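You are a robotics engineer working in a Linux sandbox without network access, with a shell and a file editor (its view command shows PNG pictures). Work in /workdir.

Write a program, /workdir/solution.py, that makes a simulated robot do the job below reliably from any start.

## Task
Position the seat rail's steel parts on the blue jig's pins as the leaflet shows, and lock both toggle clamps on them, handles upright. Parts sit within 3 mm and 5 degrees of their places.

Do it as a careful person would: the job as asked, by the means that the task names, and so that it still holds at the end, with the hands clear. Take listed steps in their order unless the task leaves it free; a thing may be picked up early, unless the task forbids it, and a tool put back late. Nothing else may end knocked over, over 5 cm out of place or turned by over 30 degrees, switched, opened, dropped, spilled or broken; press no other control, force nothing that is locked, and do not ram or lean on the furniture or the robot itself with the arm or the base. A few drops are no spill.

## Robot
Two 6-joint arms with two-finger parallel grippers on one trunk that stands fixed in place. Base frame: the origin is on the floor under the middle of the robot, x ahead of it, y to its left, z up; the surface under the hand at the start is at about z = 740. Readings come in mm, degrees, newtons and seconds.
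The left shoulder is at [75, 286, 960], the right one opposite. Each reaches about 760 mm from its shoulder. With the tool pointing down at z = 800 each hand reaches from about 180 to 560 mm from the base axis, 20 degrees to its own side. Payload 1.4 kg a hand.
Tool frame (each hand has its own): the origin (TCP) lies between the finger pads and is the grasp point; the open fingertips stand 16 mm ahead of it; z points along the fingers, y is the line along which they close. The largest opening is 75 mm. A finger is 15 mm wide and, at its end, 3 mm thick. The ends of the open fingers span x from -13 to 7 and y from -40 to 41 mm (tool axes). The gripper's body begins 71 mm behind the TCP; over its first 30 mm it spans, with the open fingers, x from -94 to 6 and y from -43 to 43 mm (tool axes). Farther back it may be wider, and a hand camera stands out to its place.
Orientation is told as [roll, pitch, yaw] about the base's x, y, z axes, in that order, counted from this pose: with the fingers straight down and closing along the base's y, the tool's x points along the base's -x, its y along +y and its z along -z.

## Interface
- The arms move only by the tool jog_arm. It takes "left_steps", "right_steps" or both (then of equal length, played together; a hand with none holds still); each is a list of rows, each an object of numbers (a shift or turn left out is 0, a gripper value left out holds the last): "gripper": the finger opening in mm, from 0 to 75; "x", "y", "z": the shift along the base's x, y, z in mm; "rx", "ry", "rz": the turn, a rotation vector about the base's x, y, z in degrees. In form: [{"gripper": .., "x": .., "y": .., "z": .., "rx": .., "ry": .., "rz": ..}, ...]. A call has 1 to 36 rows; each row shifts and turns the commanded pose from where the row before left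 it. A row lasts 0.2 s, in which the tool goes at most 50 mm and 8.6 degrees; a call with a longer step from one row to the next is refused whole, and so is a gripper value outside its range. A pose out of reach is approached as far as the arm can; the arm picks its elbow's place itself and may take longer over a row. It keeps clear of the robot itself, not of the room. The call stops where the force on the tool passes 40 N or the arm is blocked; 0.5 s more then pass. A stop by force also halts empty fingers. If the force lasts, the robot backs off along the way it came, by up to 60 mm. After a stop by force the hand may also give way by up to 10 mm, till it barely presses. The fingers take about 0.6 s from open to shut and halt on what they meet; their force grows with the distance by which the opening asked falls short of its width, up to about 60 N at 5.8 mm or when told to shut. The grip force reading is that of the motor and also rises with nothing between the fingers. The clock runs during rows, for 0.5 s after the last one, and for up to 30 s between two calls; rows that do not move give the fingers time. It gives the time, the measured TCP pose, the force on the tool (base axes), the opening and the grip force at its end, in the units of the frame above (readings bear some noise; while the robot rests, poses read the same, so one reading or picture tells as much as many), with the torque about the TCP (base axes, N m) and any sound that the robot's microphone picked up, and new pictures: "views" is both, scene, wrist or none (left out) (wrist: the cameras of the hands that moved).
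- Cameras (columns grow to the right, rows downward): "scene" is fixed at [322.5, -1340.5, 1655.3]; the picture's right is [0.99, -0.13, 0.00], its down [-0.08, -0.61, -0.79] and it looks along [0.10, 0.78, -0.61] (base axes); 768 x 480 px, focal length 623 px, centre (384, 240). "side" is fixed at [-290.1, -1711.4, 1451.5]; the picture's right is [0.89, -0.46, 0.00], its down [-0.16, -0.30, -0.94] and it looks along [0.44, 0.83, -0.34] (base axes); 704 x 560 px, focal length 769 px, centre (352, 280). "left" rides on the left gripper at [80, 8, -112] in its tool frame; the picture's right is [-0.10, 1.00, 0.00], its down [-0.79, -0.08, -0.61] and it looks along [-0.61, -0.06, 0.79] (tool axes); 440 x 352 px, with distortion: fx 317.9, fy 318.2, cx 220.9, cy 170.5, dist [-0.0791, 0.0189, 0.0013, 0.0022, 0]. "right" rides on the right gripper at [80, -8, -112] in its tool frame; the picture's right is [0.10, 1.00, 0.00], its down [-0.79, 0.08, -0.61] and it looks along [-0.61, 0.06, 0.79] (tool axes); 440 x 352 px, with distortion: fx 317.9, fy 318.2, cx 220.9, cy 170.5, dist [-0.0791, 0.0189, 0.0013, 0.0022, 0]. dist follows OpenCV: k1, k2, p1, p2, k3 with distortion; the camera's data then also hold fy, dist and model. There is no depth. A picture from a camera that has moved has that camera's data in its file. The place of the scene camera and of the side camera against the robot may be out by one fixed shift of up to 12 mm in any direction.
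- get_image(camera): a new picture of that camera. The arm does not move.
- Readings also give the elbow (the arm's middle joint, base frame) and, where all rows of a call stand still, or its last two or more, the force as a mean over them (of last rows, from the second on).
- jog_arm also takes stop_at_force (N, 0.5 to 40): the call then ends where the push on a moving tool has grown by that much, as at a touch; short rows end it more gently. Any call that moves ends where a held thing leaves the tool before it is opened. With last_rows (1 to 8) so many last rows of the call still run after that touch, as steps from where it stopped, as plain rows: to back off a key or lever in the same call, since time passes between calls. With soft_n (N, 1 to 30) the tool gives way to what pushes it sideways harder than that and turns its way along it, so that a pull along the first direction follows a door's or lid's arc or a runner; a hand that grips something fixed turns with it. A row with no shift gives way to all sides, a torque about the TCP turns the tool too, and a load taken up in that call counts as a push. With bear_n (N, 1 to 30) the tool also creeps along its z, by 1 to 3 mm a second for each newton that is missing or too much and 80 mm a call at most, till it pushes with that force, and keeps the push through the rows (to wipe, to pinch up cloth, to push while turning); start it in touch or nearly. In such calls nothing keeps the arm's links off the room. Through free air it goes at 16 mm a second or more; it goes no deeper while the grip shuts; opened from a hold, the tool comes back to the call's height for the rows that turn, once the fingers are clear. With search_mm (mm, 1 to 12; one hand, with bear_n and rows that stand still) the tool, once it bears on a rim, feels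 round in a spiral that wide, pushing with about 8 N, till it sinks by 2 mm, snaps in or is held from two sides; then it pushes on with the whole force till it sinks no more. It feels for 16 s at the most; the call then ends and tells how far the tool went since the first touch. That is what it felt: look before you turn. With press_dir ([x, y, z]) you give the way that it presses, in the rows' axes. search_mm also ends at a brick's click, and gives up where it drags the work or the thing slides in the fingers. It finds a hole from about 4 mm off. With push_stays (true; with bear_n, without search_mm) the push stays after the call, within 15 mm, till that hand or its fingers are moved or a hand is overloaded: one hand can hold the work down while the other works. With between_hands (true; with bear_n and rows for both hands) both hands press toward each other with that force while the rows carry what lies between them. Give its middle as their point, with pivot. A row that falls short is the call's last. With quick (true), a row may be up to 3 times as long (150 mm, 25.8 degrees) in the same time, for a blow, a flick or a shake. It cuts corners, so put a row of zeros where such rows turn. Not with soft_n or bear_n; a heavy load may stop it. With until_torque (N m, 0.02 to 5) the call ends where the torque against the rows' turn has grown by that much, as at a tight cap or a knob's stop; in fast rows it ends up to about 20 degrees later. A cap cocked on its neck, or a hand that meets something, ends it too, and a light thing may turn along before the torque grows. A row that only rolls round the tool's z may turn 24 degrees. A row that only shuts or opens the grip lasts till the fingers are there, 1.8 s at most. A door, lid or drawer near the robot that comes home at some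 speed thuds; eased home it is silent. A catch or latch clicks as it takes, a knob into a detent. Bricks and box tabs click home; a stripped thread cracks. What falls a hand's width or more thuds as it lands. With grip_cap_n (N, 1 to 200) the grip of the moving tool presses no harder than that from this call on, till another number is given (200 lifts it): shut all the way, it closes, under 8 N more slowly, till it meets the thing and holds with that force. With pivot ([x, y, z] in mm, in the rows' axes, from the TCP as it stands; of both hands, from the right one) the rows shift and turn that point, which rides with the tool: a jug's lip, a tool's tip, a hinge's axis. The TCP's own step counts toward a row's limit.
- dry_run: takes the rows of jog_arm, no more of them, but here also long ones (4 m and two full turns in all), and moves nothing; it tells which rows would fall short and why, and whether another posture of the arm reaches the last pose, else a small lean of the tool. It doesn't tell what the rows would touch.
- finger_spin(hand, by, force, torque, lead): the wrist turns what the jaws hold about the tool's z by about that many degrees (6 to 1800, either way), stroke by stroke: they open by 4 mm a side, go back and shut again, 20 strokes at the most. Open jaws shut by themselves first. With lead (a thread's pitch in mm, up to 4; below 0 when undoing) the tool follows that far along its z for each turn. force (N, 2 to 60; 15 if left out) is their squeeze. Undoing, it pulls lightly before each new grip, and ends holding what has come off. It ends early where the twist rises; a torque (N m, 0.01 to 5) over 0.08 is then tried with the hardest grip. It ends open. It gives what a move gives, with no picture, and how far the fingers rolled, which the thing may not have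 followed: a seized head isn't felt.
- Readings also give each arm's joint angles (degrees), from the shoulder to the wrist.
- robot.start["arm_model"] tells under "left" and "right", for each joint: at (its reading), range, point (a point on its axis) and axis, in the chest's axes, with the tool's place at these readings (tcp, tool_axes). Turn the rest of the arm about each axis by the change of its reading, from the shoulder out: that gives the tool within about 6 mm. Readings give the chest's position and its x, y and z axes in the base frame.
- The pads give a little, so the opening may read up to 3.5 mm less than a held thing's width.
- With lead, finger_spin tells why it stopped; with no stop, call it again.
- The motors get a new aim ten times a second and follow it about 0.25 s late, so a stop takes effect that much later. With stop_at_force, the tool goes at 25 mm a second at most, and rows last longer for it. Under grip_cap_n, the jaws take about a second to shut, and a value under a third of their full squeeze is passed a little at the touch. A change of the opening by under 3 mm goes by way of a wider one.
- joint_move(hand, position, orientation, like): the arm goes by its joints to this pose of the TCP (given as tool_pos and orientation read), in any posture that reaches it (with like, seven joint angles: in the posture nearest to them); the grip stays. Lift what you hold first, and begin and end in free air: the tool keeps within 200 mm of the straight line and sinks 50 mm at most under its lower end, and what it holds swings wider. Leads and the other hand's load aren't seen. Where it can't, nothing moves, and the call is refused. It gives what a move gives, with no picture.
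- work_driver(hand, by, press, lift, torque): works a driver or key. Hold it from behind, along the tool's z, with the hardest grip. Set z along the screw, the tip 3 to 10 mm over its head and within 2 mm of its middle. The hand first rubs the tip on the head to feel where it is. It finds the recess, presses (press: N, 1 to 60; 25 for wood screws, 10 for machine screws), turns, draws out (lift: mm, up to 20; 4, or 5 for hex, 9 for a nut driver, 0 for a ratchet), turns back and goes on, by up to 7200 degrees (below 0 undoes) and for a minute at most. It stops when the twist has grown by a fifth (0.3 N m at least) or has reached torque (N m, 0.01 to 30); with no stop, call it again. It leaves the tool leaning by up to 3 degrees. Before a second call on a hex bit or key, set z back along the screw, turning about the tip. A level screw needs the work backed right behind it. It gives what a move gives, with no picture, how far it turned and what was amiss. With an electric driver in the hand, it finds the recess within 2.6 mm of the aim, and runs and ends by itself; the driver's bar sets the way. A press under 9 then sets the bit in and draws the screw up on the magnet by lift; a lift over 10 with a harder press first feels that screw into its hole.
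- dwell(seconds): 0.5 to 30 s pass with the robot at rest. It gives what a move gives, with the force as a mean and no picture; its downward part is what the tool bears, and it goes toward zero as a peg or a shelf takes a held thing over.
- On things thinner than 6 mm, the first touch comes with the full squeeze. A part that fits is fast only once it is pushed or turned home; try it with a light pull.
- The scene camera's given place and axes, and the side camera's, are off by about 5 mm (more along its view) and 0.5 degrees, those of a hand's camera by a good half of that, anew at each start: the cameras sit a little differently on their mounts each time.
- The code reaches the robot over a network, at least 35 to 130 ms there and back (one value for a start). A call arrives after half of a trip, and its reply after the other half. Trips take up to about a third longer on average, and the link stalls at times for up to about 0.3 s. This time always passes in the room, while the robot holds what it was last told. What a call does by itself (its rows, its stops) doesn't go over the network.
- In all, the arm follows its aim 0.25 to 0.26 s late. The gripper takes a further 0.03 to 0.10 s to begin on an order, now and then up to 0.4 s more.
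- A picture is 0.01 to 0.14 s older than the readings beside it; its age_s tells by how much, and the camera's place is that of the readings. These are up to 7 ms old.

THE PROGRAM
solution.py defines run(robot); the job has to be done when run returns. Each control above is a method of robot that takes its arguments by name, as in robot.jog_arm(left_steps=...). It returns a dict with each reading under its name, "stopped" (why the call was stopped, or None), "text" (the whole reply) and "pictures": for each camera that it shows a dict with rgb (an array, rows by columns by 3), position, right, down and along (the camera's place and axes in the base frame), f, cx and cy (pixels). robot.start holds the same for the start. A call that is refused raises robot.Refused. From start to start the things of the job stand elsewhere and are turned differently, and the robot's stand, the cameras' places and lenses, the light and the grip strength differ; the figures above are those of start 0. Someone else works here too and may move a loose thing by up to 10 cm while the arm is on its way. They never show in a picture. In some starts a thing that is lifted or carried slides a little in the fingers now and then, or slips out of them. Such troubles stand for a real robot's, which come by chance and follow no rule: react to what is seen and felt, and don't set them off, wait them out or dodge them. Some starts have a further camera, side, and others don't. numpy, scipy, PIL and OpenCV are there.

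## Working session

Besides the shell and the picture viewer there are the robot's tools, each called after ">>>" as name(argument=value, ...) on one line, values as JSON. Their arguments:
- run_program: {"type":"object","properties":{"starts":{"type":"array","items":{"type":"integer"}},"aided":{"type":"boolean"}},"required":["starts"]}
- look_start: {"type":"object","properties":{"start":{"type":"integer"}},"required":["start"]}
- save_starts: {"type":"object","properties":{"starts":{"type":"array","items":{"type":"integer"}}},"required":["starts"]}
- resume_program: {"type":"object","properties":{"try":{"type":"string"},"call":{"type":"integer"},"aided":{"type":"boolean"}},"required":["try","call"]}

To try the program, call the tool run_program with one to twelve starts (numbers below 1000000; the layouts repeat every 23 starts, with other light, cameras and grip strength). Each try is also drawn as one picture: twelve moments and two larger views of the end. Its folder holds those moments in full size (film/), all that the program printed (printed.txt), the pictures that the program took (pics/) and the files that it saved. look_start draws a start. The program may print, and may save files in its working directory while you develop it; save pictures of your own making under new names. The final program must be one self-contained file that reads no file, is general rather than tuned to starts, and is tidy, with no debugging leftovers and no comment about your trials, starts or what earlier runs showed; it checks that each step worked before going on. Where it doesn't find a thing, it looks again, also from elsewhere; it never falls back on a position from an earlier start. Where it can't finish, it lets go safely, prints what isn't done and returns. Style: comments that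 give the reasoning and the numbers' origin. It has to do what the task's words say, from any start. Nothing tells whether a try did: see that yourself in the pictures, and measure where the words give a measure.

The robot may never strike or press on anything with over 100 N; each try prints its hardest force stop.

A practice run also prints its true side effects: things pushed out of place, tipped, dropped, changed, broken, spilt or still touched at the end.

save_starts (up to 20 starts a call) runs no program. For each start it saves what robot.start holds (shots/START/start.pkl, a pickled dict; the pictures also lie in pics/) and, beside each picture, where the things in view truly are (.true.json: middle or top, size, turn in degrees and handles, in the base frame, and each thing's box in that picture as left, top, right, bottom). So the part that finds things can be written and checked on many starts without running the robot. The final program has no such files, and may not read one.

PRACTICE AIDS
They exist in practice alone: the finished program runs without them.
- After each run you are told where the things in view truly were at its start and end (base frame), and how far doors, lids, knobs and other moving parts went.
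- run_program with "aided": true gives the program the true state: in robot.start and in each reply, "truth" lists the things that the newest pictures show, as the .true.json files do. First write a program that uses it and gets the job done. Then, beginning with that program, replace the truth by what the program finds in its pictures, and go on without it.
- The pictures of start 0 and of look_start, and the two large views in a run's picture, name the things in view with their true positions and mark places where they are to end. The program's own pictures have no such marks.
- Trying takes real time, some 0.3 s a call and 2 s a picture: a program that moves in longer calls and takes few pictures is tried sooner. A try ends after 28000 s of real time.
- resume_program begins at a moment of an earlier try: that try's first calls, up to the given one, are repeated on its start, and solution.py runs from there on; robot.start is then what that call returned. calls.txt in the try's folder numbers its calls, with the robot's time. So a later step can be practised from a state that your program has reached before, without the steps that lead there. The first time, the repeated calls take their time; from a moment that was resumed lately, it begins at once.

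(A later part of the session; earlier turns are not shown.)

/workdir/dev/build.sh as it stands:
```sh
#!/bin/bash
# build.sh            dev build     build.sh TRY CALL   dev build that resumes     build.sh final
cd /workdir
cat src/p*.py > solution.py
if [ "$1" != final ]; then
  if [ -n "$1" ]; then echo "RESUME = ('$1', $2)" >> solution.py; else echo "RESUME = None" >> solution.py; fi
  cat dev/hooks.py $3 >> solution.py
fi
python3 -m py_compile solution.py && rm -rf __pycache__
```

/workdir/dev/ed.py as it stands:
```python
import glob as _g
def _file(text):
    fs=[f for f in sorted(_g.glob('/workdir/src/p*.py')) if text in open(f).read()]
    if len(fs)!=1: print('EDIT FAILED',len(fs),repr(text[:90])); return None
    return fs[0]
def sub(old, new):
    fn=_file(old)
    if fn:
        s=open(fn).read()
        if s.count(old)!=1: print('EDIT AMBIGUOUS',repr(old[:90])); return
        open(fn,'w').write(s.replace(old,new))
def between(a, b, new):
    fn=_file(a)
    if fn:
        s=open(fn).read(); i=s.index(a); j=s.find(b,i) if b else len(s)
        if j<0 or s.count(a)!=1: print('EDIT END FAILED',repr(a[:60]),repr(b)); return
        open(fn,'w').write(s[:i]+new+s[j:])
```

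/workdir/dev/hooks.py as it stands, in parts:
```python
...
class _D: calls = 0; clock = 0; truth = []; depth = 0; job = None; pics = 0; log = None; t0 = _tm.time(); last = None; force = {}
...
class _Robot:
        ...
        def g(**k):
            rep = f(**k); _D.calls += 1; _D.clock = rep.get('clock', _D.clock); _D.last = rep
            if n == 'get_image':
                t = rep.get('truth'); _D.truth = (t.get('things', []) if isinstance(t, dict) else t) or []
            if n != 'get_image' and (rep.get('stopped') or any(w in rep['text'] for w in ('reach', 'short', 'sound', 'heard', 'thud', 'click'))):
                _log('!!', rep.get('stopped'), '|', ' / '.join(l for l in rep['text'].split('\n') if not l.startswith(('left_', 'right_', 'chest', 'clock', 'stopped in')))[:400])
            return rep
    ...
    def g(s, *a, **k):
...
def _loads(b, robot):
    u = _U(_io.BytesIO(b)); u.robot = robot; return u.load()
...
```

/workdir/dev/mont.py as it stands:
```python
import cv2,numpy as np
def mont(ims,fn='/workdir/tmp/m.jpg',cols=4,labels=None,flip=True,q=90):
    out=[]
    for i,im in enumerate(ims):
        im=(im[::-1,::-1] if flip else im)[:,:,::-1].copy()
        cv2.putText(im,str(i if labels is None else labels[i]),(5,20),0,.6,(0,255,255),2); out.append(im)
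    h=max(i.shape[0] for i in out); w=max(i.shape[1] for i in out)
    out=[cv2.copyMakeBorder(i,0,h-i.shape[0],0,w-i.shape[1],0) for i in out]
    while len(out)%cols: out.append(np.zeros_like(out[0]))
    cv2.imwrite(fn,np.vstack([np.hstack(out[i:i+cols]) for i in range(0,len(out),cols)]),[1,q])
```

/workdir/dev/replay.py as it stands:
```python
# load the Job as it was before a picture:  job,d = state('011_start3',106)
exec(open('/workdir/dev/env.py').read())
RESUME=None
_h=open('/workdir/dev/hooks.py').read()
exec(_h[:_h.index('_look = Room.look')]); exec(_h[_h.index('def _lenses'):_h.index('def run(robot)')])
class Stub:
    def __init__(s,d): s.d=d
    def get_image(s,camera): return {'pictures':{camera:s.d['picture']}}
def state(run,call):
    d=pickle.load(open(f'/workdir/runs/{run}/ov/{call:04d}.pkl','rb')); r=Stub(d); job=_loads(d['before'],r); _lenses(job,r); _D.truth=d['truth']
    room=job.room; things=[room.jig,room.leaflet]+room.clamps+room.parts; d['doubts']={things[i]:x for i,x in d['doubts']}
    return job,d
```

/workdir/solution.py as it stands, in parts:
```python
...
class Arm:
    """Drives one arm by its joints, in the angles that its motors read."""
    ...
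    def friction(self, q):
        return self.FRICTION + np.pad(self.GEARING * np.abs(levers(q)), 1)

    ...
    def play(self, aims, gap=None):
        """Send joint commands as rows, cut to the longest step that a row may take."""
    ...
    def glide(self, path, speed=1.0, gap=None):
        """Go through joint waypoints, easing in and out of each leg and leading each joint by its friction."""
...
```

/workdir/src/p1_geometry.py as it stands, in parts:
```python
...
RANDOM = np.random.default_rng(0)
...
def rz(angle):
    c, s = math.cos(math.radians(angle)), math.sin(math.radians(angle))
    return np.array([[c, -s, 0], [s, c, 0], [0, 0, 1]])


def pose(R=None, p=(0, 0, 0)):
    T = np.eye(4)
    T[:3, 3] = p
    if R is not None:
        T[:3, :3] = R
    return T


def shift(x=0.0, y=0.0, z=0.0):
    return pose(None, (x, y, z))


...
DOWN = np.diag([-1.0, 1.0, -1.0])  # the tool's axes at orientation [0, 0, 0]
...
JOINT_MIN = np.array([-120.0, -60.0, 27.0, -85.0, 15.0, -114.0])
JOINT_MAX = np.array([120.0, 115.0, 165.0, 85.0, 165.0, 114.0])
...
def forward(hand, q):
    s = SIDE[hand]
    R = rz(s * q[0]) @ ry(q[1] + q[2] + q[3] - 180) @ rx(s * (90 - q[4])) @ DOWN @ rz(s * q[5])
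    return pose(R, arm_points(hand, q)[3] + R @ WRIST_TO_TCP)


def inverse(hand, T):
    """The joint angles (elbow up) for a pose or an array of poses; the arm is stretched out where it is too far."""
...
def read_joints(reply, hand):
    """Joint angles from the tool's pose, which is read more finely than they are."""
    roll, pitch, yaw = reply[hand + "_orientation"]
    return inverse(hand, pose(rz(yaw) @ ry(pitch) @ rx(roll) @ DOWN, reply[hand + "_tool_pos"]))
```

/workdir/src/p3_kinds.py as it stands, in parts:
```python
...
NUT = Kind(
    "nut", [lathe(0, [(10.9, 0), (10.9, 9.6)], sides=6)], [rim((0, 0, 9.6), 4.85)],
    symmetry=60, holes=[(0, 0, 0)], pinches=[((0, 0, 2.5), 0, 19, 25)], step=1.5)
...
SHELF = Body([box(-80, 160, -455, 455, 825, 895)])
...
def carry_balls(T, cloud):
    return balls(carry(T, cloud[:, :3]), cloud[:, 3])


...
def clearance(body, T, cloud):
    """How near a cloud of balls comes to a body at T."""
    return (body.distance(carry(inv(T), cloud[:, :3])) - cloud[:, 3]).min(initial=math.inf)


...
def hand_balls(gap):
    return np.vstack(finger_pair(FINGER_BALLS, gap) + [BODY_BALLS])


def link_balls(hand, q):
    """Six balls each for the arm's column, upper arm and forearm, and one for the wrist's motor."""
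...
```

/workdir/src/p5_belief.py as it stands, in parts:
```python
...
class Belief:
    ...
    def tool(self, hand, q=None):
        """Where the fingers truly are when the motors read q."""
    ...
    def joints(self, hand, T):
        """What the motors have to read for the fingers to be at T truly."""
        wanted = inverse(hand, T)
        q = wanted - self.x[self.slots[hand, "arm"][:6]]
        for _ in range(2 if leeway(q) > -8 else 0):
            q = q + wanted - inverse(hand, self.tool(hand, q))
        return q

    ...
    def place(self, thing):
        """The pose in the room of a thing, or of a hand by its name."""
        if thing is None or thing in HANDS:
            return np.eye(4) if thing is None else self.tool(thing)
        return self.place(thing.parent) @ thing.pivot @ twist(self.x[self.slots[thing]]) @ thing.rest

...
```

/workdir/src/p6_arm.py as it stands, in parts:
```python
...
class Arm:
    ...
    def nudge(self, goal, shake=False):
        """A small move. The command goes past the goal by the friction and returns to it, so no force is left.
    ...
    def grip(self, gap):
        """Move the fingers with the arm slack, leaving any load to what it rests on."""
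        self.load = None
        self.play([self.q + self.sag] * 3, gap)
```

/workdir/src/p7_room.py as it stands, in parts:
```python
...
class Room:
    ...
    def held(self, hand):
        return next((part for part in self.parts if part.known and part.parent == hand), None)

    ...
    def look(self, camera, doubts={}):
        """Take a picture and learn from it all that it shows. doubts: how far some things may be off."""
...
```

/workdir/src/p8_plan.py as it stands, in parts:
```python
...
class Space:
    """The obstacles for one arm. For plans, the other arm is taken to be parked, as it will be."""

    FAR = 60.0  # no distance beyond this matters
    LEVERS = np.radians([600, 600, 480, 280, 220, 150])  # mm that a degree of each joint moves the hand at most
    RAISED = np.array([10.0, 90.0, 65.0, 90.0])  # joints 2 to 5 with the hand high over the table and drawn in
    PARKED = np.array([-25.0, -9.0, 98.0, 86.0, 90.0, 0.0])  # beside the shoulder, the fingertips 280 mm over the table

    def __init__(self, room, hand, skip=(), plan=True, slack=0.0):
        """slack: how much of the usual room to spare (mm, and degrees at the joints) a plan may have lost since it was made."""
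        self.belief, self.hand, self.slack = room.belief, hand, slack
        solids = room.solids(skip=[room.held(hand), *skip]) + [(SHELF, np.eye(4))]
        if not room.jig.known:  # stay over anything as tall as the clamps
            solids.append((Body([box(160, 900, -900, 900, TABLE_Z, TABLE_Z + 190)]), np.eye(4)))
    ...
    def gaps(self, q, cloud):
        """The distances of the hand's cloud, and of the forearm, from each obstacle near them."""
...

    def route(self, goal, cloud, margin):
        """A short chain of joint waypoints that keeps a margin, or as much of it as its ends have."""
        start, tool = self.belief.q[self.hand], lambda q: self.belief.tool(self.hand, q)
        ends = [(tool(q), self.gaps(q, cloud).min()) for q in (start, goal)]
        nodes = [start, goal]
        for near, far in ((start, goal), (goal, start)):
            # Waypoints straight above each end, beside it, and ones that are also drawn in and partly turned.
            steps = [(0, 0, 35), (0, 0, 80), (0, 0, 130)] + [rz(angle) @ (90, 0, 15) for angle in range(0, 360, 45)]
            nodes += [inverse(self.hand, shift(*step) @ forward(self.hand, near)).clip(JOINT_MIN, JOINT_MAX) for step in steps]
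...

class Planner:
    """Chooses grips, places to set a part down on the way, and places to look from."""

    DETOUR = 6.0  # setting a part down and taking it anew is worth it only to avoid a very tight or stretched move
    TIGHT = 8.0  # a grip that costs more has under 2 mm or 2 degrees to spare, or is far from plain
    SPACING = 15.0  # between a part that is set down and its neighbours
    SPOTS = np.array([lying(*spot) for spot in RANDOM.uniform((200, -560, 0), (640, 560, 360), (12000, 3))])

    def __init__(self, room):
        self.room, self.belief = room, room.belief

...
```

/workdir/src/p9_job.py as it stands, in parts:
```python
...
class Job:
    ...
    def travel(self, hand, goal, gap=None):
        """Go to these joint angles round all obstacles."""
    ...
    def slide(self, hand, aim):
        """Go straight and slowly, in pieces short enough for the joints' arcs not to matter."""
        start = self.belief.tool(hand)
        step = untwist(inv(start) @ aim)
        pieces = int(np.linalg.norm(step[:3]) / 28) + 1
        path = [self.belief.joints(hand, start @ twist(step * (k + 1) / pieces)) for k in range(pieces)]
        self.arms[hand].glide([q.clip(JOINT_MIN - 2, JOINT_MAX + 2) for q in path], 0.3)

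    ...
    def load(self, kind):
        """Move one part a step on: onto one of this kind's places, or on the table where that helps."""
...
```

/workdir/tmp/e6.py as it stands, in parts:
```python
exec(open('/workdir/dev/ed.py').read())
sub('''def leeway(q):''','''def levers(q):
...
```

>>> resume_program(try="019_start10", call=207, aided=true)

```text
start 10: the program ran to its end; ended at 1013 s after 98 calls; force stops 0; side effects: none; picture: runs/022_start10/film.png
truly, at the start (base frame, mm): deep rail channel middle [358.0, 92.0, 753.0], turned 75.0 degrees; shallow closing panel middle [286.0, -630.0, 748.0], turned 85.0 degrees; dark bulkhead middle [274.0, -382.0, 751.0], turned -86.0 degrees; weld nut middle [203.0, -7.0, 745.0], turned -28.0 degrees; seat bracket middle [617.0, -13.0, 759.0], turned 42.0 degrees; dark bulkhead middle [284.0, -241.0, 751.0], turned 48.0 degrees; weld nut middle [201.0, -197.0, 745.0], turned -141.0 degrees; seat bracket middle [392.0, -548.0, 759.0], turned 116.0 degrees; belt bracket middle [268.0, -165.0, 757.0], turned -166.0 degrees; yellow toggle clamp arm middle [432.0, -409.0, 891.0], turned to 88.0 degrees (shut -3.0, open 91.0); yellow toggle clamp middle [432.0, -473.0, 851.0], turned to 88.0 degrees (shut 0.0, open 88.0); red toggle clamp arm middle [432.0, -90.0, 891.0], turned to 88.0 degrees (shut -3.0, open 91.0); red toggle clamp middle [432.0, -27.0, 851.0], turned to 88.0 degrees (shut 0.0, open 88.0)
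truly, at the end (base frame, mm): deep rail channel middle [432.0, -250.0, 787.0], turned -90.0 degrees; shallow closing panel middle [285.0, -639.0, 748.0], turned 85.0 degrees; dark bulkhead middle [432.0, -297.0, 787.0], turned -90.0 degrees; weld nut middle [432.0, -205.0, 782.0], turned 135.0 degrees; seat bracket middle [617.0, -13.0, 759.0], turned 42.0 degrees; dark bulkhead middle [432.0, -202.0, 787.0], turned 90.0 degrees; seat bracket middle [392.0, -548.0, 759.0], turned 116.0 degrees; belt bracket middle [268.0, -165.0, 757.0], turned -166.0 degrees; yellow toggle clamp middle [432.0, -473.0, 851.0], turned to 88.0 degrees (shut 0.0, open 88.0); yellow toggle clamp arm middle [432.0, -409.0, 891.0], turned to 88.0 degrees (shut -3.0, open 91.0)
truly, parts that move: yellow toggle clamp arm turns from -3 (shut) to 91 (open) degrees: 88 at the start, 88 to 88 on the way, 88 at the end; yellow toggle clamp turns from 0 (shut) to 88 (open) degrees: 88 at the start, 88 to 88 on the way, 88 at the end; red toggle clamp arm turns from -3 (shut) to 91 (open) degrees: 88 at the start, 88 to 88 on the way, 88 at the end; red toggle clamp turns from 0 (shut) to 88 (open) degrees: 88 at the start, 88 to 88 on the way, 88 at the end
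4 0 z 5.2 gap 49.1 5.7 | SLIP 37.8 stopped in row 5 (ri
   open 60.5 8 0 z 4.6 gap 48.9 6.7 | SLIP 39.5 stopped in row 4 (ri
   open 61.3 32 0 z 5.9 gap 48.1 29.4 | lifted 48.1 29.6 [(772.0, 0)] | shaken 48.1 [(768.0, 0)] | jerked None 48.1 [(783.0, 2)]
   open 60.5 40 0 z 5.1 gap 48.1 38.3 | SLIP 16.7 stopped in row 8 (ri
   open 61.5 12 15 z 5.6 gap 48.4 10.2 | SLIP 37.3 stopped in row 5 (ri
   open 61.4 20 15 z 4.6 gap 48.7 20.5 | SLIP 32.9 stopped in row 7 (ri
   open 61.6 28 15 z 4.9 gap 48.6 24.3 | SLIP 27.3 stopped in row 7 (ri
   open 61.4 12 28 z 4.7 gap 49.0 12.0 | SLIP 36.7 stopped in row 6 (ri
   open 60.9 20 28 z 5.2 gap 48.5 16.9 | SLIP 33.2 stopped in row 6 (ri
   open 60.8 28 28 z 5.1 gap 48.5 24.4 | SLIP 26.4 stopped in row 9 (ri
   open 60.8
```

```bash
cd /workdir; cat > tmp/x2.py <<'E'
def experiment(job, robot):
    room, belief = job.room, job.belief; hand='right'; arm=job.arms[hand]
    part=next(p for p in room.parts if p.kind is NUT and p.tried); grip=part.tried[-1][1]
    room.look(hand)
    aim=lambda h: room.place(part)@shift(z=h)@grip.coming
    sp=Space(room,hand,skip=[part])
    def say(): print('  ',[l for l in _D.last['text'].split('\n') if not l.startswith(('left_','right_','chest','clock'))])
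    job.travel(hand,belief.joints(hand,aim(35)),33); say()
    for h in (35,12,0):
        job.slide(hand,aim(h)); say(); print(h,arm.q,sp.gaps(arm.q,hand_balls(33)))
    arm.nudge(belief.joints(hand,aim(0)),shake=True); say()
    for d in ({'z':-20},{'x':-20},{'x':-50},{'z':100},{'y':30},{'y':-30},{'x':-30,'z':50}):
        print(d,robot.dry_run(right_steps=[d])['text'])
    r=robot.dry_run(right_steps=[{'x':-10}]*6); print(r)
E
dev/build.sh 019_start15 130 tmp/x2.py
```

```text
(no output)
```

>>> resume_program(try="019_start15", call=129, aided=true)

```text
start 15: the program ran to its end; ended at 508 s after 14 calls; force stops 0; side effects: none; picture: runs/023_start15/film.png
truly, at the start (base frame, mm): deep rail channel middle [316.0, 59.0, 753.0], turned -92.0 degrees; shallow closing panel middle [324.0, -494.0, 748.0], turned -82.0 degrees; dark bulkhead middle [340.0, -134.0, 751.0], turned -58.0 degrees; weld nut middle [438.0, 41.0, 745.0], turned 97.0 degrees; seat bracket middle [501.0, 199.0, 759.0], turned 133.0 degrees; dark bulkhead middle [417.0, 116.0, 751.0], turned -124.0 degrees; weld nut middle [233.0, 25.0, 745.0], turned -144.0 degrees; seat bracket middle [452.0, -535.0, 759.0], turned -77.0 degrees; belt bracket middle [343.0, -300.0, 757.0], turned 74.0 degrees; yellow toggle clamp arm middle [482.0, -359.0, 891.0], turned to 88.0 degrees (shut -3.0, open 91.0); red toggle clamp arm middle [482.0, -41.0, 891.0], turned to 88.0 degrees (shut -3.0, open 91.0); yellow toggle clamp middle [482.0, -423.0, 851.0], turned to 88.0 degrees (shut 0.0, open 88.0); red toggle clamp middle [482.0, 23.0, 851.0], turned to 88.0 degrees (shut 0.0, open 88.0)
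truly, at the end (base frame, mm): deep rail channel middle [482.0, -200.0, 787.0], turned 90.0 degrees; shallow closing panel middle [324.0, -494.0, 748.0], turned -82.0 degrees; dark bulkhead middle [482.0, -247.0, 787.0], turned -90.0 degrees; weld nut middle [438.0, 41.0, 745.0], turned 97.0 degrees; seat bracket middle [501.0, 199.0, 759.0], turned 133.0 degrees; dark bulkhead middle [482.0, -153.0, 787.0], turned 90.0 degrees; weld nut middle [233.0, 25.0, 745.0], turned -144.0 degrees; seat bracket middle [452.0, -535.0, 759.0], turned -77.0 degrees; belt bracket middle [343.0, -300.0, 757.0], turned 74.0 degrees; red toggle clamp middle [482.0, 23.0, 851.0], turned to 88.0 degrees (shut 0.0, open 88.0); red toggle clamp arm middle [482.0, -41.0, 891.0], turned to 88.0 degrees (shut -3.0, open 91.0)
truly, parts that move: yellow toggle clamp arm turns from -3 (shut) to 91 (open) degrees: 88 at the start, 88 to 88 on the way, 88 at the end; red toggle clamp arm turns from -3 (shut) to 91 (open) degrees: 88 at the start, 88 to 88 on the way, 88 at the end; yellow toggle clamp turns from 0 (shut) to 88 (open) degrees: 88 at the start, 88 to 88 on the way, 88 at the end; red toggle clamp turns from 0 (shut) to 88 (open) degrees: 88 at the start, 88 to 88 on the way, 88 at the end
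re reaches the last pose from here)
{'z': 100} every row is in reach
{'y': 30} every row is in reach
{'y': -30} every row is in reach
{'x': -30, 'z': 50} right hand would fall short: row 1 (row 1: the arm would meet the robot's body; short by 37.0 mm and 0.0 degrees; no clear posture reaches the last pose from here; it does with the tool turned by [-8.0, 10.0, 8.0] degrees about the base axes)
{'stopped': None, 'text': "right hand would fall short: row 1, 2, 3, 4, 5, 6 (row 1: the arm would meet the robot's body; short by 10.0 mm and 0.0 degrees; no clear posture reaches the last pose from here)", 'right hand would fall short': "row 1, 2, 3, 4, 5, 6 (row 1: the arm would meet the robot's body; short by 10.0 mm and 0.0 degrees; no clear posture reaches the last pose from here)", 'truth': [{'name': 'deep rail channel', 'centre': [482.0, -200.0, 787.0], 'size': [240.0, 84.0, 26.0], 'yaw': 90.0, 'tilt': 0, 'foot_top_z': [774.0, 800.0]}, {'name': 'shallow closing panel', 'centre': [324.0, -494.0, 748.0], 'size': [240.0, 84.0, 16.0], 'yaw': -82.0, 'tilt': 0, 'foot_top_z': [740.0, 756.0]}, {'name': 'dark bulkhead', 'centre': [482.0, -247.0, 787.0], 'size': [37.0, 49.0, 23.0], 'yaw': -90.0, 'tilt': 0, 'foot_top_z': [776.0, 799.0]}, {'name': 'weld nut', 'centre': [438.0, 41.0, 745.0], 'size': [19.0, 22.0, 10.0], 'yaw': 97.0, 'tilt': 0, 'foot_top_z': [740.0, 750.0]}, {'name': 'seat bracket', 'centre': [501.0, 199.0, 759.0], 'size': [51.0, 52.0, 39.0], 'yaw': 133.0, 'tilt': 0, 'foot_top_z': [740.0, 779.0]}, {'name': 'dark bulkhead', 'centre': [482.0, -153.0, 787.0], 'size': [37.0, 49.0, 23.0], 'yaw': 90.0, 'tilt': 0, 'foot_top_z': [776.0, 799.0]}, {'name': 'weld nut', 'centre': [233.0, 25.0, 745.0], 'size': [19.0, 22.0, 10.0], 'yaw': -144.0, 'tilt': 0, 'foot_top_z': [740.0, 750.0]},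 {'name': 'seat bracket', 'centre': [452.0, -535.0, 759.0], 'size': [51.0, 52.0, 39.0], 'yaw': -77.0, 'tilt': 0, 'foot_top_z': [740.0, 779.0]}, {'name': 'belt bracket', 'centre': [343.0, -300.0, 757.0], 'size': [33.0, 52.0, 35.0], 'yaw': 74.0, 'tilt': 0, 'foot_top_z': [740.0, 775.0]}, {'name': 'red toggle clamp', 'centre': [482.0, 23.0, 851.0], 'handles': [[482.0, 43.0, 850.0]], 'moves': 'turns', 'axis': [-1.0, 0.0, 0.0], 'pivot': [482.0, -35.0, 848.0], 'now': 88.0, 'shut_open': [0.0, 88.0]}, {'name': 'red toggle clamp arm', 'centre': [482.0, -41.0, 891.0], 'moves': 'turns', 'axis': [-1.0, 0.0, 0.0], 'pivot': [482.0, -35.0, 848.0], 'now': 88.0, 'shut_open': [-3.0, 91.0]}], 'pictures': {}}
```

```bash
cd /workdir; cut -c1-420 runs/023_start15/printed.txt | head -16
```

```text
   ["right hand out of reach, approached as far as the arm can: row 5 (row 5: the arm would meet the robot's body; short by 4.0 mm and 0.0 degrees)", "right joints allow a turn about the tool's z of: [200.0, -20.0]"]
   ["right joints allow a turn about the tool's z of: [190.0, -20.0]"]
35 [ 56.3  26.3 118.2  21.4  60.5 -67.4] [60.  31.3 60.  60.  60.   3.8]
   ["right hand out of reach, approached as far as the arm can: row 3 (row 3: the arm would meet the robot's body; short by 5.0 mm and 0.0 degrees)", "right joints allow a turn about the tool's z of: [190.0, 0.0]"]
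12 [ 56.2  27.9 119.5  19.2  60.4 -67.4] [60.  18.2 60.  60.  60.   1.9]
   ["right hand out of reach, approached as far as the arm can: row 1 (row 1: the arm would meet the robot's body; short by 10.0 mm and 0.0 degrees)", "right joints allow a turn about the tool's z of: [190.0, 0.0]"]
0 [ 56.2  27.9 119.5  19.1  60.4 -67.3] [60.  18.2 60.  60.  60.   1.9]
   ["right hand out of reach, approached as far as the arm can: row 1 (row 1: the arm would meet the robot's body; short by 14.0 mm and 1.0 degrees)", "right joints allow a turn about the tool's z of: [190.0, 0.0]"]
{'z': -20} right hand would fall short: row 1 (row 1: the arm would meet the robot's body; short by 20.0 mm and 0.0 degrees; no clear posture reaches the last pose from here; it does with the tool turned by [-8.0, 10.0, 8.0] degrees about the base axes)
{'x': -20} right hand would fall short: row 1 (row 1: the arm would meet the robot's body; short by 20.0 mm and 0.0 degrees; no clear posture reaches the last pose from here; it does with the tool turned by [3.0, 14.0, 6.0] degrees about the base axes)
{'x': -50} right hand would fall short: row 1 (row 1: the arm would meet the robot's body; short by 50.0 mm and 0.0 degrees; no clear posture reaches the last pose from here)
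{'z': 100} every row is in reach
{'y': 30} every row is in reach
{'y': -30} every row is in reach
{'x': -30, 'z': 50} right hand would fall short: row 1 (row 1: the arm would meet the robot's body; short by 37.0 mm and 0.0 degrees; no clear posture reaches the last pose from here; it does with the tool turned by [-8.0, 10.0, 8.0] degrees about the base axes)
{'stopped': None, 'text': "right hand would fall short: row 1, 2, 3, 4, 5, 6 (row 1: the arm would meet the robot's body; short by 10.0 mm and 0.0 degrees; no clear posture reaches the last pose from here)", 'right hand would fall short': "row 1, 2, 3, 4, 5, 6 (row 1: the arm would meet the robot's body; short by 10.0 mm and 0.0 degrees; no clear posture reaches the last pose from here)", 'truth': [{'name': 'deep rai
```

```bash
cd /workdir; ls runs/019_start*/ov/route* | awk -F/ '{printf "%s/%s ", substr($2,10), substr($4,6,4)}'; echo; cat > tmp/r.py <<'E'
exec(open('/workdir/dev/replay.py').read())
import sys
for a in sys.argv[1:]:
    run,c=a.split(':')
    d=pickle.load(open(f'/workdir/runs/{run}/ov/route{int(c):04d}.pkl','rb')); job=_loads(d['before'],None); sp=Space(job.room,d['hand'],plan=False); room=job.room
    q0=job.belief.q[d['hand']]
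    names=['arms','table']
    def who(q):
        pts=np.vstack([carry_balls(job.belief.tool(d['hand'],q),d['cloud']),link_balls(d['hand'],q)[12:]])
        o=[(round(float(clearance(t.kind.body,room.place(t),pts))),t.kind.name[:5]) for t in [room.jig,room.leaflet]+room.clamps+room.parts if t.known and t is not room.held(d['hand'])]+[(round(float(clearance(SHELF,np.eye(4),pts))),'shelf')]
        return sorted(o)[:3],sp.gaps(q,d['cloud'])[:2].round()
    print(a,d['hand'],d['margin'],room.held(d['hand']) and room.held(d['hand']).kind.name)
    for q in (q0,d['goal']): print('  ',q.round(),job.belief.tool(d['hand'],q)[:3,3].round(),*who(q))
    if len(sys.argv)<3 or 'T' in __import__('os').environ:
      for k in range(2):
        t=time.time(); r=sp.route(d['goal'],d['cloud'],18); print('  ',r and np.round(r).tolist(),round(time.time()-t,1))
E
OMP_NUM_THREADS=1 python3 tmp/r.py 019_start7:195 019_start7:211 019_start8:59 019_start8:108 019_start8:119 019_start16:69; grep -E "SETBACK|ROUTE|next_move" runs/019_start8/dev.txt | sed -E 's/ +/ /g' | cut -c1-150 | head -30
```

```text
10/0038 11/0050 14/0039 15/0052 16/0069 17/0057 7/0056 7/0195 7/0197 7/0211 7/0222 8/0059 8/0060 8/0061 8/0108 8/0110 8/0119 8/0132 8/0133 8/0134 8/0135 8/0136 8/0137 8/0138 8/0139 8/0140 8/0141 
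019_start7:195 right 9.0 None
   [-18.  65.  38.  50.  71. -29.] [ 614. -448.  836.] [(28, 'clamp'), (39, 'jig'), (39, 'seat ')] [60. 60.]
   [-17.  73.  36.  38.  61. -36.] [ 661. -431.  794.] [(4, 'clamp'), (21, 'leafl'), (25, 'seat ')] [60. 38.]
019_start7:211 right 9.0 None
   [-18.  73.  35.  38.  61. -37.] [ 663. -433.  797.] [(6, 'clamp'), (20, 'leafl'), (28, 'seat ')] [60. 40.]
   [-16.  68.  32.  54.  75. -27.] [ 618. -440.  834.] [(24, 'clamp'), (38, 'seat '), (42, 'jig')] [60. 60.]
019_start8:59 left 9.0 channel
   [-34.  32. 107.  40.  90.  87.] [377. 461. 800.] [(52, 'seat '), (64, 'clamp'), (79, 'jig')] [60. 34.]
   [ 35.  64.  32.  83.  89. -52.] [465.  52. 872.] [(18, 'jig'), (32, 'clamp'), (33, 'clamp')] [60. 60.]
019_start8:108 right 9.0 None
   [  23.   53.   37.   75.   96. -104.] [ 571. -142.  947.] [(38, 'clamp'), (76, 'leafl'), (110, 'jig')] [60. 60.]
   [  25.   74.   28.   69.   94. -107.] [ 586. -112.  800.] [(16, 'clamp'), (16, 'jig'), (22, 'leafl')] [60. 41.]
019_start8:119 right 9.0 None
   [  22.   72.   31.   71.   82. -108.] [ 573. -117.  795.] [(4, 'clamp'), (13, 'jig'), (20, 'bulkh')] [60. 35.]
   [20. 54. 47. 59. 90. 43.] [533. -98. 879.] [(20, 'clamp'), (42, 'jig'), (60, 'chann')] [60. 60.]
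019_start16:69 right 18.0 channel
   [ 52.  72.  35.  72.  80. 103.] [340. 173. 799.] [(31, 'nut'), (43, 'jig'), (51, 'bulkh')] [60. 30.]
   [ 15.  55.  50.  73.  80. 101.] [538. -98. 875.] [(18, 'jig'), (21, 'clamp'), (31, 'clamp')] [60. 60.]
[ 28 112s] next_move [388.4 456.1 739.7] -> 9.7 channel left grip(w-43 pitch-0) table[377.5 461.8 740. ]@28 (0 calls, cpu 4.1)
[ 49 181s] next_move [376.9 461.3 740. ] -> 2.9 channel left grip(w-43 pitch-0) jig[ 0. 0. 34.]@0 (0 calls, cpu 1.0)
[ 59 212s] ROUTE None 18.0
[ 59 212s] ROUTE None 9.0
[ 59 212s] travel SETBACK the left arm has no clear way
[ 59 212s] put SETBACK the left arm has no clear way
[ 60 212s] ROUTE None 18.0
[ 60 212s] ROUTE None 9.0
[ 60 212s] travel SETBACK the left arm has no clear way
[ 60 212s] put SETBACK the left arm has no clear way
[ 61 212s] ROUTE None 18.0
[ 78 370s] next_move [305.7 157.1 739.9] -> 2.6 bulkhead left grip(w1.6 pitch20) jig[ 0. 45. 35.6]@0 (0 calls, cpu 2.0)
[ 103 459s] next_move [587.5 -89.9 739.8] -> 20.9 bulkhead right grip(w1.6 pitch16 askew[ 4. -1. 27.] way[0. 0.1 1. ]) table[360. 4.2 740. ]@-106 (0 c
[ 106 489s] pick SETBACK the bulkhead lies otherwise than it seemed
[ 106 489s] next_move [587.7 -90. 739.7] -> 23.1 bulkhead right grip(w1.6 pitch-4 askew[ 1. 1. 39.] way[0. 0.1 1. ]) table[338.4 -20.8 740. ]@-20 (0 c
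[ 108 514s] ROUTE None 18.0
[ 108 514s] ROUTE None 9.0
[ 108 514s] travel SETBACK the right arm has no clear way
[ 108 514s] pick SETBACK the right arm has no clear way
[ 108 514s] next_move [587.7 -90.1 739.7] -> 27.2 bulkhead right grip(w1.6 pitch15 askew[ 1. -1. 23.] way[ 0.5 -0.1 0.8]) table[362.4 -55.2 740. ]@-95
[ 110 545s] ROUTE None 18.0
[ 110 545s] ROUTE None 9.0
[ 110 545s] travel SETBACK the right arm has no clear way
[ 110 545s] pick SETBACK the right arm has no clear way
[ 110 545s] next_move [587.8 -90.2 739.7] -> 25.0 bulkhead right grip(w1.6 pitch7 askew[11. 2. 40.] way[0.1 0.1 1. ]) table[340.9 -86.4 740. ]@-26 (0 
[ 116 587s] nudge SETBACK stopped in row 4 (right hand): the force on the tool passed its limit at 40 N (the readings are from after the stop); the co
[ 116 587s] settle SETBACK stopped in row 4 (right hand): the force on the tool passed its limit at 40 N (the readings are from after the stop); the c
[ 116 587s] pick SETBACK stopped in row 4 (right hand): the force on the tool passed its limit at 40 N (the readings are from after the stop); the com
[ 119 591s] next_move [594.2 -86.7 739.8] -> 30.7 bulkhead right grip(w1.6 pitch18 askew[ 6. -3. 41.] way[0.1 0.1 1. ]) table[362.4 -55.2 740. ]@-95 (
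[ 119 591s] ROUTE None 18.0
```

```bash
cd /workdir; rm -rf tmp/src_bak3; cp -r src tmp/src_bak3; cat dev/env.py | head; cat > tmp/e7.py <<'E'
exec(open('/workdir/dev/ed.py').read())
between("    def route(self, goal, cloud, margin):","\n\nclass Planner:",'''    def waypoints(self, near, far, room):
        """Joints that may lead away from one end of a way: above it, beside it, drawn in and partly turned."""
        here = forward(self.hand, near)
        steps = [(0, 0, 35), (0, 0, 80), (0, 0, 130)] + [rz(angle) @ (90, 0, 15) for angle in range(0, 360, 45)]
        nodes = [inverse(self.hand, shift(*step) @ here) for step in steps]
        for up, drawn, rolled, swung in RANDOM.random((20, 4)) ** (1, 1.5, 2, 3):
            q = inverse(self.hand, shift(z=180 * up) @ here)
            q[1:5] += (self.RAISED - q[1:5]) * drawn
            q[[0, 5]] += (far - q)[[0, 5]] * (swung, rolled)
            nodes.append(q)
        # Out of a tight corner, each next one is the roomiest and highest of some small random steps.
        q = near
        while len(nodes) < 43 and room(q) < 40:
            trials = (q + RANDOM.normal(0, 18, (14, 6)) / self.LEVERS).clip(JOINT_MIN, JOINT_MAX)
            q = max(trials, key=lambda trial: min(room(trial), 2 * room((q + trial) / 2)) + 0.2 * forward(self.hand, trial)[2, 3])
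            nodes.append(q)
        return np.clip(nodes, JOINT_MIN, JOINT_MAX)

    def route(self, goal, cloud, margin):
        """A short way to the goal, as (joints, the least room on the leg to them); None if there is none.

        Each millimetre with less room than the margin costs a toll, and 14 mm less is too little."""
        known = {}

        def room(q):
            return known.get(q.tobytes()) or known.setdefault(q.tobytes(), self.gaps(q, cloud).min())

        def toll(gap):
            return 1 + 20 * np.square(np.maximum(margin - gap, 0) / 14)

        def leg(a, b):
            """The cost of a leg and its least room. It is halved until nothing can lie between the tested spots."""
            pieces, cost, tightest = [(a, b)], self.HALT, self.FAR
            for a, b in pieces:
                gaps, length = np.array([room(a), room(b)]), np.abs(b - a) @ self.LEVERS
                if (tightest := min(tightest, *gaps)) < least:
                    return 0, tightest
                if length > max(8, 1.2 * gaps.min(), gaps.sum() - 1.2 * margin):
                    pieces += [(a, (a + b) / 2), ((a + b) / 2, b)]
                else:
                    cost += np.linalg.norm((b - a) * self.LEVERS) * toll(gaps).mean()
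            return cost, tightest

        start = self.belief.q[self.hand]
        least, nodes, legs = min(margin - 14, room(start) - 1.5, room(goal) - 1.5), [start, goal], {}
        for rounds in range(self.EFFORT):
            # Legs are tested only when the cheapest chain needs them, with ever less hope in long and tight ones.
            if rounds in (1, self.EFFORT // 2):
                nodes += [q for ends in ((start, goal), (goal, start)) for q in self.waypoints(*ends, room) if room(q) > least]
            gaps, lengths = np.array([room(q) for q in nodes]), cdist(nodes * self.LEVERS, nodes * self.LEVERS)
            risk = lengths / np.add.outer(gaps, gaps).clip(5)
            costs = self.HALT + lengths * (np.add.outer(toll(gaps), toll(gaps)) / 6 + 2 / 3 + rounds * (0.01 + risk / 200))
            for (i, j), (cost, _) in legs.items():
                costs[i, j] = costs[j, i] = cost
            onward, chain = dijkstra(costs, indices=1, return_predecessors=True)[1], [0]
            while chain[-1] > 1 or len(chain) == 1:
                chain.append(onward[chain[-1]])
            if chain[-1] != 1:
                continue
            links = [tuple(sorted(link)) for link in itertools.pairwise(chain)]
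            untested = max((link for link in links if link not in legs), key=lambda link: risk[link], default=None)
            if untested is None:
                return [(nodes[k], legs[link][1]) for k, link in zip(chain[1:], links)]
            legs[untested] = leg(*(nodes[k] for k in untested))
        return None
''')
sub('''    RAISED = np.array''','''    HALT, EFFORT = 80.0, 200  # what the halt at a waypoint costs, in mm of travel; how many legs are tested at most
    RAISED = np.array''')
E
python3 tmp/e7.py; cat > tmp/r2.py <<'E'
exec(open('/workdir/dev/replay.py').read())
import sys,glob
fs=sorted(glob.glob('/workdir/runs/01[4-9]_start*/ov/route*.pkl'))
seen=set()
for f in fs:
    try: d=pickle.load(open(f,'rb')); job=_loads(d['before'],None); sp=Space(job.room,d['hand'],plan=False)
    except Exception as e: continue
    key=(f.split('/')[3],tuple((job.belief.q[d['hand']]/4).round()))
    if key in seen: continue
    seen.add(key); n=[0]; g=sp.gaps
    def gaps(q,c): n[0]+=1; return g(q,c)
    sp.gaps=gaps
    t=time.process_time(); r=sp.route(d['goal'],d['cloud'],18 if d['margin']<20 else 45)
    q0=job.belief.q[d['hand']]
    print(f.split('/')[3],f[-8:-4],'ends',round(g(q0,d['cloud']).min()),round(g(d['goal'],d['cloud']).min()),r and [(round(np.linalg.norm((b[0]-a[0])*sp.LEVERS)),round(b[1])) for a,b in zip([(q0,0)]+r,r)],'direct',round(np.linalg.norm((d['goal']-q0)*sp.LEVERS)),n,round(time.process_time()-t,1))
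E
OMP_NUM_THREADS=1 python3 tmp/r2.py
```

```text
import sys,pickle,glob,time,os,json; sys.path.insert(0,'/workdir/dev')
for f in sorted(glob.glob('/workdir/src/p*.py')): exec(compile(open(f).read(),f,'exec'))
from mont import mont
np.set_printoptions(precision=2,suppress=True,linewidth=170)
def draw(view,items,k=2,gamma=0.7,crop=None,mask=False):
    im=(255*(view.rgb/255.)**gamma).astype(np.uint8)
    if mask: im[view.mask>0]//=2
    im=cv2.resize(im,None,fx=k,fy=k,interpolation=cv2.INTER_CUBIC); allp=[]
    for kind,T,*rest in items:
        tr=Trace(view,kind,T,rest[0] if rest else ())
014_start0 0082 ends 16 18 [(78, 16), (232, 12), (94, 22), (581, 22), (244, 26), (44, 13), (77, 15)] direct 802 [440] 2.1
014_start2 0053 ends 25 18 [(194, 25), (534, 19), (228, 37), (110, 10), (60, 14)] direct 838 [597] 2.5
014_start2 0168 ends 24 18 [(265, 17), (135, 17)] direct 321 [344] 1.2
014_start4 0061 ends 21 18 [(710, 21), (361, 24), (78, 22), (56, 17), (45, 17)] direct 1027 [513] 2.5
014_start4 0291 ends 10 27 [(58, 10), (335, 33), (293, 23)] direct 452 [230] 0.7
014_start5 0047 ends 27 18 [(348, 11), (348, 25), (107, 18), (146, 13)] direct 709 [473] 1.7
019_start10 0038 ends 21 18 [(261, 21), (566, 37), (227, 24), (148, 13)] direct 876 [475] 1.4
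019_start11 0050 ends 34 19 [(350, 27), (173, 26), (241, 11)] direct 514 [333] 1.4
019_start14 0039 ends 32 18 [(464, 32), (235, 35), (142, 12)] direct 512 [548] 2.7
019_start15 0052 ends 31 18 [(298, 31), (252, 26), (285, 34), (111, 18)] direct 673 [279] 1.3
019_start16 0069 ends 30 18 [(141, 30), (325, 21), (83, 10), (119, 14)] direct 443 [429] 2.1
019_start17 0057 ends 13 18 [(48, 13), (323, 18), (246, 29), (221, 12)] direct 517 [561] 2.8
019_start7 0056 ends 31 18 [(475, 31), (214, 23), (70, 23), (69, 15)] direct 501 [302] 1.5
019_start7 0195 ends 27 4 [(106, 21), (36, 4)] direct 112 [170] 0.6
019_start7 0197 ends 28 4 [(161, 18), (67, 4)] direct 144 [209] 0.8
019_start7 0211 ends 6 24 [(60, 6), (113, 16)] direct 116 [262] 1.1
019_start8 0059 ends 34 18 [(576, 13), (556, 21), (126, 11), (83, 18)] direct 1094 [441] 1.9
019_start8 0108 ends 38 6 [(145, 18), (90, 12), (46, 6)] direct 233 [519] 2.1
019_start8 0110 ends 19 3 [(178, 16), (83, 3)] direct 136 [382] 1.5
019_start8 0119 ends -2 20 [(78, -2), (449, 20)] direct 462 [412] 1.7
019_start8 0132 ends 9 27 [(71, 8), (72, 16), (424, 10), (383, 12)] direct 634 [582] 2.6
```

```bash
cd /workdir; cat > tmp/exp2.py <<'E'

import pickle, time
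np.set_printoptions(precision=2,suppress=True,linewidth=170)
VAR={'O':(8,2,1.35,0.5,0),'S':(8,2,1.35,0.5,1),'L':(10,3,1.35,0.6,0),'M':(10,3,1.35,0.6,1),'F':(15,2,1.6,0.5,0),'G':(15,2,1.6,0.5,1)}
def sync(robot,arm):
    r=robot.dwell(seconds=0.5); h=arm.hand; t=r['clock']; q=read_joints(r,h)
    r=robot.joint_move(hand=h,position=r[h+'_tool_pos'],orientation=r[h+'_orientation'])
    arm.q=read_joints(r,h); arm.aim=q
    return arm.q-q, round(r['clock']-t,1), [l for l in r['text'].split('\n') if not l.startswith(('left','right','chest','clock'))]
def run(robot):
    rng=np.random.default_rng(int(abs(robot.start['left_tool_pos'][0])*10)); log=[]
    hand='left'; arm=Arm(robot,hand)
    arm.glide([inverse(hand,pose(DOWN,(330,330,930)))])
    for k in range(3):
        arm.aim=arm.aim+rng.normal(0,1.5,6); g=arm.q.copy()
        arm.nudge(g,shake=True); print('desynced',arm.q-g); print('  sync',*sync(robot,arm))
        arm.nudge(g,shake=True); print('  after',arm.q-g)
    for post,q in enumerate(([-3,47,75,50,90,0],[-3,57,52,62,90,0],[-3,62,42,62,90,0],[-3,65,35,60,90,0],[-3,68,30,55,90,0])):
        q=np.array(q,float); T=forward(hand,q); arm.glide([q],0.5); print(T[:3,3])
        for k in range(30):
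            v=list(VAR)[k%6]; n,rows,a,b,same=VAR[v]
            goal=q+rng.uniform(-1,1,6)*(0.4,0.6,1,1,.5,.5); q0=arm.q.copy(); sg=np.array([1,1,1,-1,1,1] if same else [1,1,-1,1,1,1]); fr=arm.friction(goal)
            aims=list(q0+np.outer((0.5,1,1),goal-q0)+np.clip((goal-q0)/0.3,-1,1)*fr)+[goal+fr*sg*s*(-1)**i for i,s in enumerate(np.linspace(a,b,n)) for _ in range(rows)]+[goal]
            stop=None
            try: arm.play(aims)
            except Setback as e: stop=str(e)[:40]; sync(robot,arm); arm.glide([q],0.3)
            log.append(dict(v=v,post=post,goal=goal,q=arm.q.copy(),q0=q0,stop=stop,dp=forward(hand,arm.q)[:3,3]-forward(hand,goal)[:3,3]))
            pickle.dump(log,open('log.pkl','wb'))
E
cat src/p1*.py src/p6*.py tmp/exp2.py > solution.py; python3 - <<'E'
exec(open('/workdir/src/p1_geometry.py').read())
for q in ([-3,47,75,50,90,0],[-3,57,52,62,90,0],[-3,62,42,62,90,0],[-3,65,35,60,90,0],[-3,68,30,55,90,0]): print(forward('left',np.array(q,float))[:3,3].round())
E
grep -h "truly, at the start" -r runs/014_start2/*.txt | head -1 | cut -c1-100; python3 -c "
import json,glob
for f in glob.glob('/workdir/shots/2/pics/*scene.true.json')+glob.glob('/workdir/shots/2/*scene.true.json'):
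    d=json.load(open(f)); d=d['things'] if isinstance(d,dict) else d
    print([(t['name'][:10],t['centre'][:2]) for t in d])"
```

```text
[502. 323. 817.]
[546. 325. 837.]
[580. 327. 839.]
[611. 329. 847.]
[645. 331. 850.]
[('deep rail ', [291.0, 80.0]), ('shallow cl', [349.0, -655.0]), ('dark bulkh', [251.0, -299.0]), ('weld nut', [237.0, -179.0]), ('seat brack', [590.0, 73.0]), ('dark bulkh', [297.0, -145.0]), ('weld nut', [525.0, -211.0]), ('seat brack', [525.0, -531.0]), ('belt brack', [280.0, -416.0]), ('yellow tog', [432.0, -409.0]), ('red toggle', [432.0, -91.0]), ('red toggle', [432.0, -27.0]), ('yellow tog', [432.0, -473.0]), ('leaflet', [724.0, -230.0])]
```

>>> run_program(starts=[2,25])

```text
start 2: the program ran to its end; ended at 1110 s after 206 calls; force stops 0; side effects: none; picture: runs/024_start2/film.png
truly, at the start (base frame, mm): deep rail channel middle [291.0, 80.0, 753.0], turned 88.0 degrees; shallow closing panel middle [349.0, -655.0, 748.0], turned 72.0 degrees; dark bulkhead middle [251.0, -299.0, 751.0], turned 103.0 degrees; weld nut middle [237.0, -179.0, 745.0], turned 101.0 degrees; seat bracket middle [590.0, 73.0, 759.0], turned 156.0 degrees; dark bulkhead middle [297.0, -145.0, 751.0], turned -110.0 degrees; weld nut middle [525.0, -211.0, 745.0], turned -125.0 degrees; seat bracket middle [525.0, -531.0, 759.0], turned -110.0 degrees; belt bracket middle [280.0, -416.0, 757.0], turned 150.0 degrees; yellow toggle clamp arm middle [432.0, -409.0, 891.0], turned to 88.0 degrees (shut -3.0, open 91.0); red toggle clamp arm middle [432.0, -91.0, 891.0], turned to 88.0 degrees (shut -3.0, open 91.0); red toggle clamp middle [432.0, -27.0, 851.0], turned to 88.0 degrees (shut 0.0, open 88.0); yellow toggle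 clamp middle [432.0, -473.0, 851.0], turned to 88.0 degrees (shut 0.0, open 88.0); leaflet middle [724.0, -230.0, 873.0], turned -84.0 degrees
truly, at the end (base frame, mm): deep rail channel middle [291.0, 80.0, 753.0], turned 88.0 degrees; shallow closing panel middle [349.0, -655.0, 748.0], turned 72.0 degrees; dark bulkhead middle [251.0, -299.0, 751.0], turned 103.0 degrees; weld nut middle [237.0, -179.0, 745.0], turned 101.0 degrees; seat bracket middle [590.0, 73.0, 759.0], turned 156.0 degrees; dark bulkhead middle [297.0, -145.0, 751.0], turned -110.0 degrees; weld nut middle [525.0, -211.0, 745.0], turned -125.0 degrees; seat bracket middle [525.0, -531.0, 759.0], turned -110.0 degrees; belt bracket middle [280.0, -416.0, 757.0], turned 150.0 degrees; yellow toggle clamp arm middle [432.0, -409.0, 891.0], turned to 88.0 degrees (shut -3.0, open 91.0); red toggle clamp arm middle [432.0, -91.0, 891.0], turned to 88.0 degrees (shut -3.0, open 91.0); yellow toggle clamp middle [432.0, -473.0, 851.0], turned to 88.0 degrees (shut 0.0, open 88.0); red toggle clamp middle [432.0, -27.0, 851.0], turned to 88.0 degrees (shut 0.0, open 88.0); leaflet middle [724.0, -230.0, 873.0], turned -84.0 degrees
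truly, parts that move: yellow toggle clamp arm turns from -3 (shut) to 91 (open) degrees: 88 at the start, 88 to 88 on the way, 88 at the end; red toggle clamp arm turns from -3 (shut) to 91 (open) degrees: 88 at the start, 88 to 88 on the way, 88 at the end; red toggle clamp turns from 0 (shut) to 88 (open) degrees: 88 at the start, 88 to 88 on the way, 88 at the end; yellow toggle clamp turns from 0 (shut) to 88 (open) degrees: 88 at the start, 88 to 88 on the way, 88 at the end
desynced [ 0.6  -1.97  1.62  0.44 -1.8  -0.5 ]
  sync [-0.04 -0.02  0.02 -0.    0.   -0.04] 0.9 []
  after [-0.03  0.3   0.02 -0.02  0.03 -0.13]
desynced [-1.01  1.36  2.16 -2.27  0.71  0.59]
  sync [ 0.02  0.07 -0.06  0.09  0.01  0.02] 0.8 []
  after [-0.05  0.18  0.19 -0.07  0.03 -0.05]
desynced [ 1.24  0.78  0.11  0.09 -2.61 -0.46]
  sync [ 0.02 -0.    0.02 -0.03  0.1   0.02] 0.9 []
  after [ 0.    0.22  0.16 -0.09  0.03  0.01]
[501.91 323.16 817.01]
[546.06 325.47 836.52]
[580.06 327.26 839.08]
[611.05 328.88 847.26]
[644.83 330.65 850.13]

start 25: the program ran to its end; ended at 1108 s after 208 calls; force stops 0; side effects: none; picture: runs/024_start25/film.png
truly, at the start (base frame, mm): deep rail channel middle [290.0, 80.0, 753.0], turned 88.0 degrees; shallow closing panel middle [349.0, -655.0, 748.0], turned 72.0 degrees; dark bulkhead middle [251.0, -299.0, 751.0], turned 103.0 degrees; weld nut middle [237.0, -179.0, 745.0], turned 101.0 degrees; seat bracket middle [590.0, 73.0, 759.0], turned 156.0 degrees; dark bulkhead middle [297.0, -145.0, 751.0], turned -110.0 degrees; weld nut middle [525.0, -211.0, 745.0], turned -125.0 degrees; seat bracket middle [525.0, -530.0, 759.0], turned -110.0 degrees; belt bracket middle [280.0, -416.0, 757.0], turned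 150.0 degrees; yellow toggle clamp arm middle [432.0, -409.0, 891.0], turned to 88.0 degrees (shut -3.0, open 91.0); red toggle clamp arm middle [432.0, -90.0, 891.0], turned to 88.0 degrees (shut -3.0, open 91.0); yellow toggle clamp middle [432.0, -473.0, 851.0], turned to 88.0 degrees (shut 0.0, open 88.0); red toggle clamp middle [432.0, -27.0, 851.0], turned to 88.0 degrees (shut 0.0, open 88.0)
truly, at the end (base frame, mm): deep rail channel middle [290.0, 80.0, 753.0], turned 88.0 degrees; shallow closing panel middle [349.0, -655.0, 748.0], turned 72.0 degrees; dark bulkhead middle [251.0, -299.0, 751.0], turned 103.0 degrees; weld nut middle [237.0, -179.0, 745.0], turned 101.0 degrees; seat bracket middle [590.0, 73.0, 759.0], turned 156.0 degrees; dark bulkhead middle [297.0, -145.0, 751.0], turned -110.0 degrees; weld nut middle [525.0, -211.0, 745.0], turned -125.0 degrees; seat bracket middle [525.0, -530.0, 759.0], turned -110.0 degrees; belt bracket middle [280.0, -416.0, 757.0], turned 150.0 degrees; yellow toggle clamp arm middle [432.0, -409.0, 891.0], turned to 88.0 degrees (shut -3.0, open 91.0); red toggle clamp arm middle [432.0, -90.0, 891.0], turned to 88.0 degrees (shut -3.0, open 91.0); yellow toggle clamp middle [432.0, -473.0, 851.0], turned to 88.0 degrees (shut 0.0, open 88.0); red toggle clamp middle [432.0, -27.0, 851.0], turned to 88.0 degrees (shut 0.0, open 88.0)
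truly, parts that move: yellow toggle clamp arm turns from -3 (shut) to 91 (open) degrees: 88 at the start, 88 to 88 on the way, 88 at the end; red toggle clamp arm turns from -3 (shut) to 91 (open) degrees: 88 at the start, 88 to 88 on the way, 88 at the end; yellow toggle clamp turns from 0 (shut) to 88 (open) degrees: 88 at the start, 88 to 88 on the way, 88 at the end; red toggle clamp turns from 0 (shut) to 88 (open) degrees: 88 at the start, 88 to 88 on the way, 88 at the end
desynced [-0.07  0.25  2.39  0.27  0.96 -1.26]
  sync [ 0.04  0.    0.02 -0.02 -0.    0.04] 0.8 []
  after [-0.14  0.13  0.27 -0.1   0.03 -0.04]
desynced [ 1.59  4.12  0.75 -3.02  0.65  0.9 ]
  sync [ 0.02 -0.    0.   -0.   -0.    0.02] 0.8 []
  after [ 0.06  0.08  0.29 -0.08  0.13 -0.04]
desynced [-2.71 -0.19 -0.52 -4.23  0.56  2.2 ]
  sync [ 0.04 -0.    0.02 -0.02  0.    0.04] 0.8 []
  after [-0.05  0.24  0.17 -0.02  0.14  0.05]
[501.91 323.16 817.01]
[546.06 325.47 836.52]
[580.06 327.26 839.08]
[611.05 328.88 847.26]
[644.83 330.65 850.13]
```

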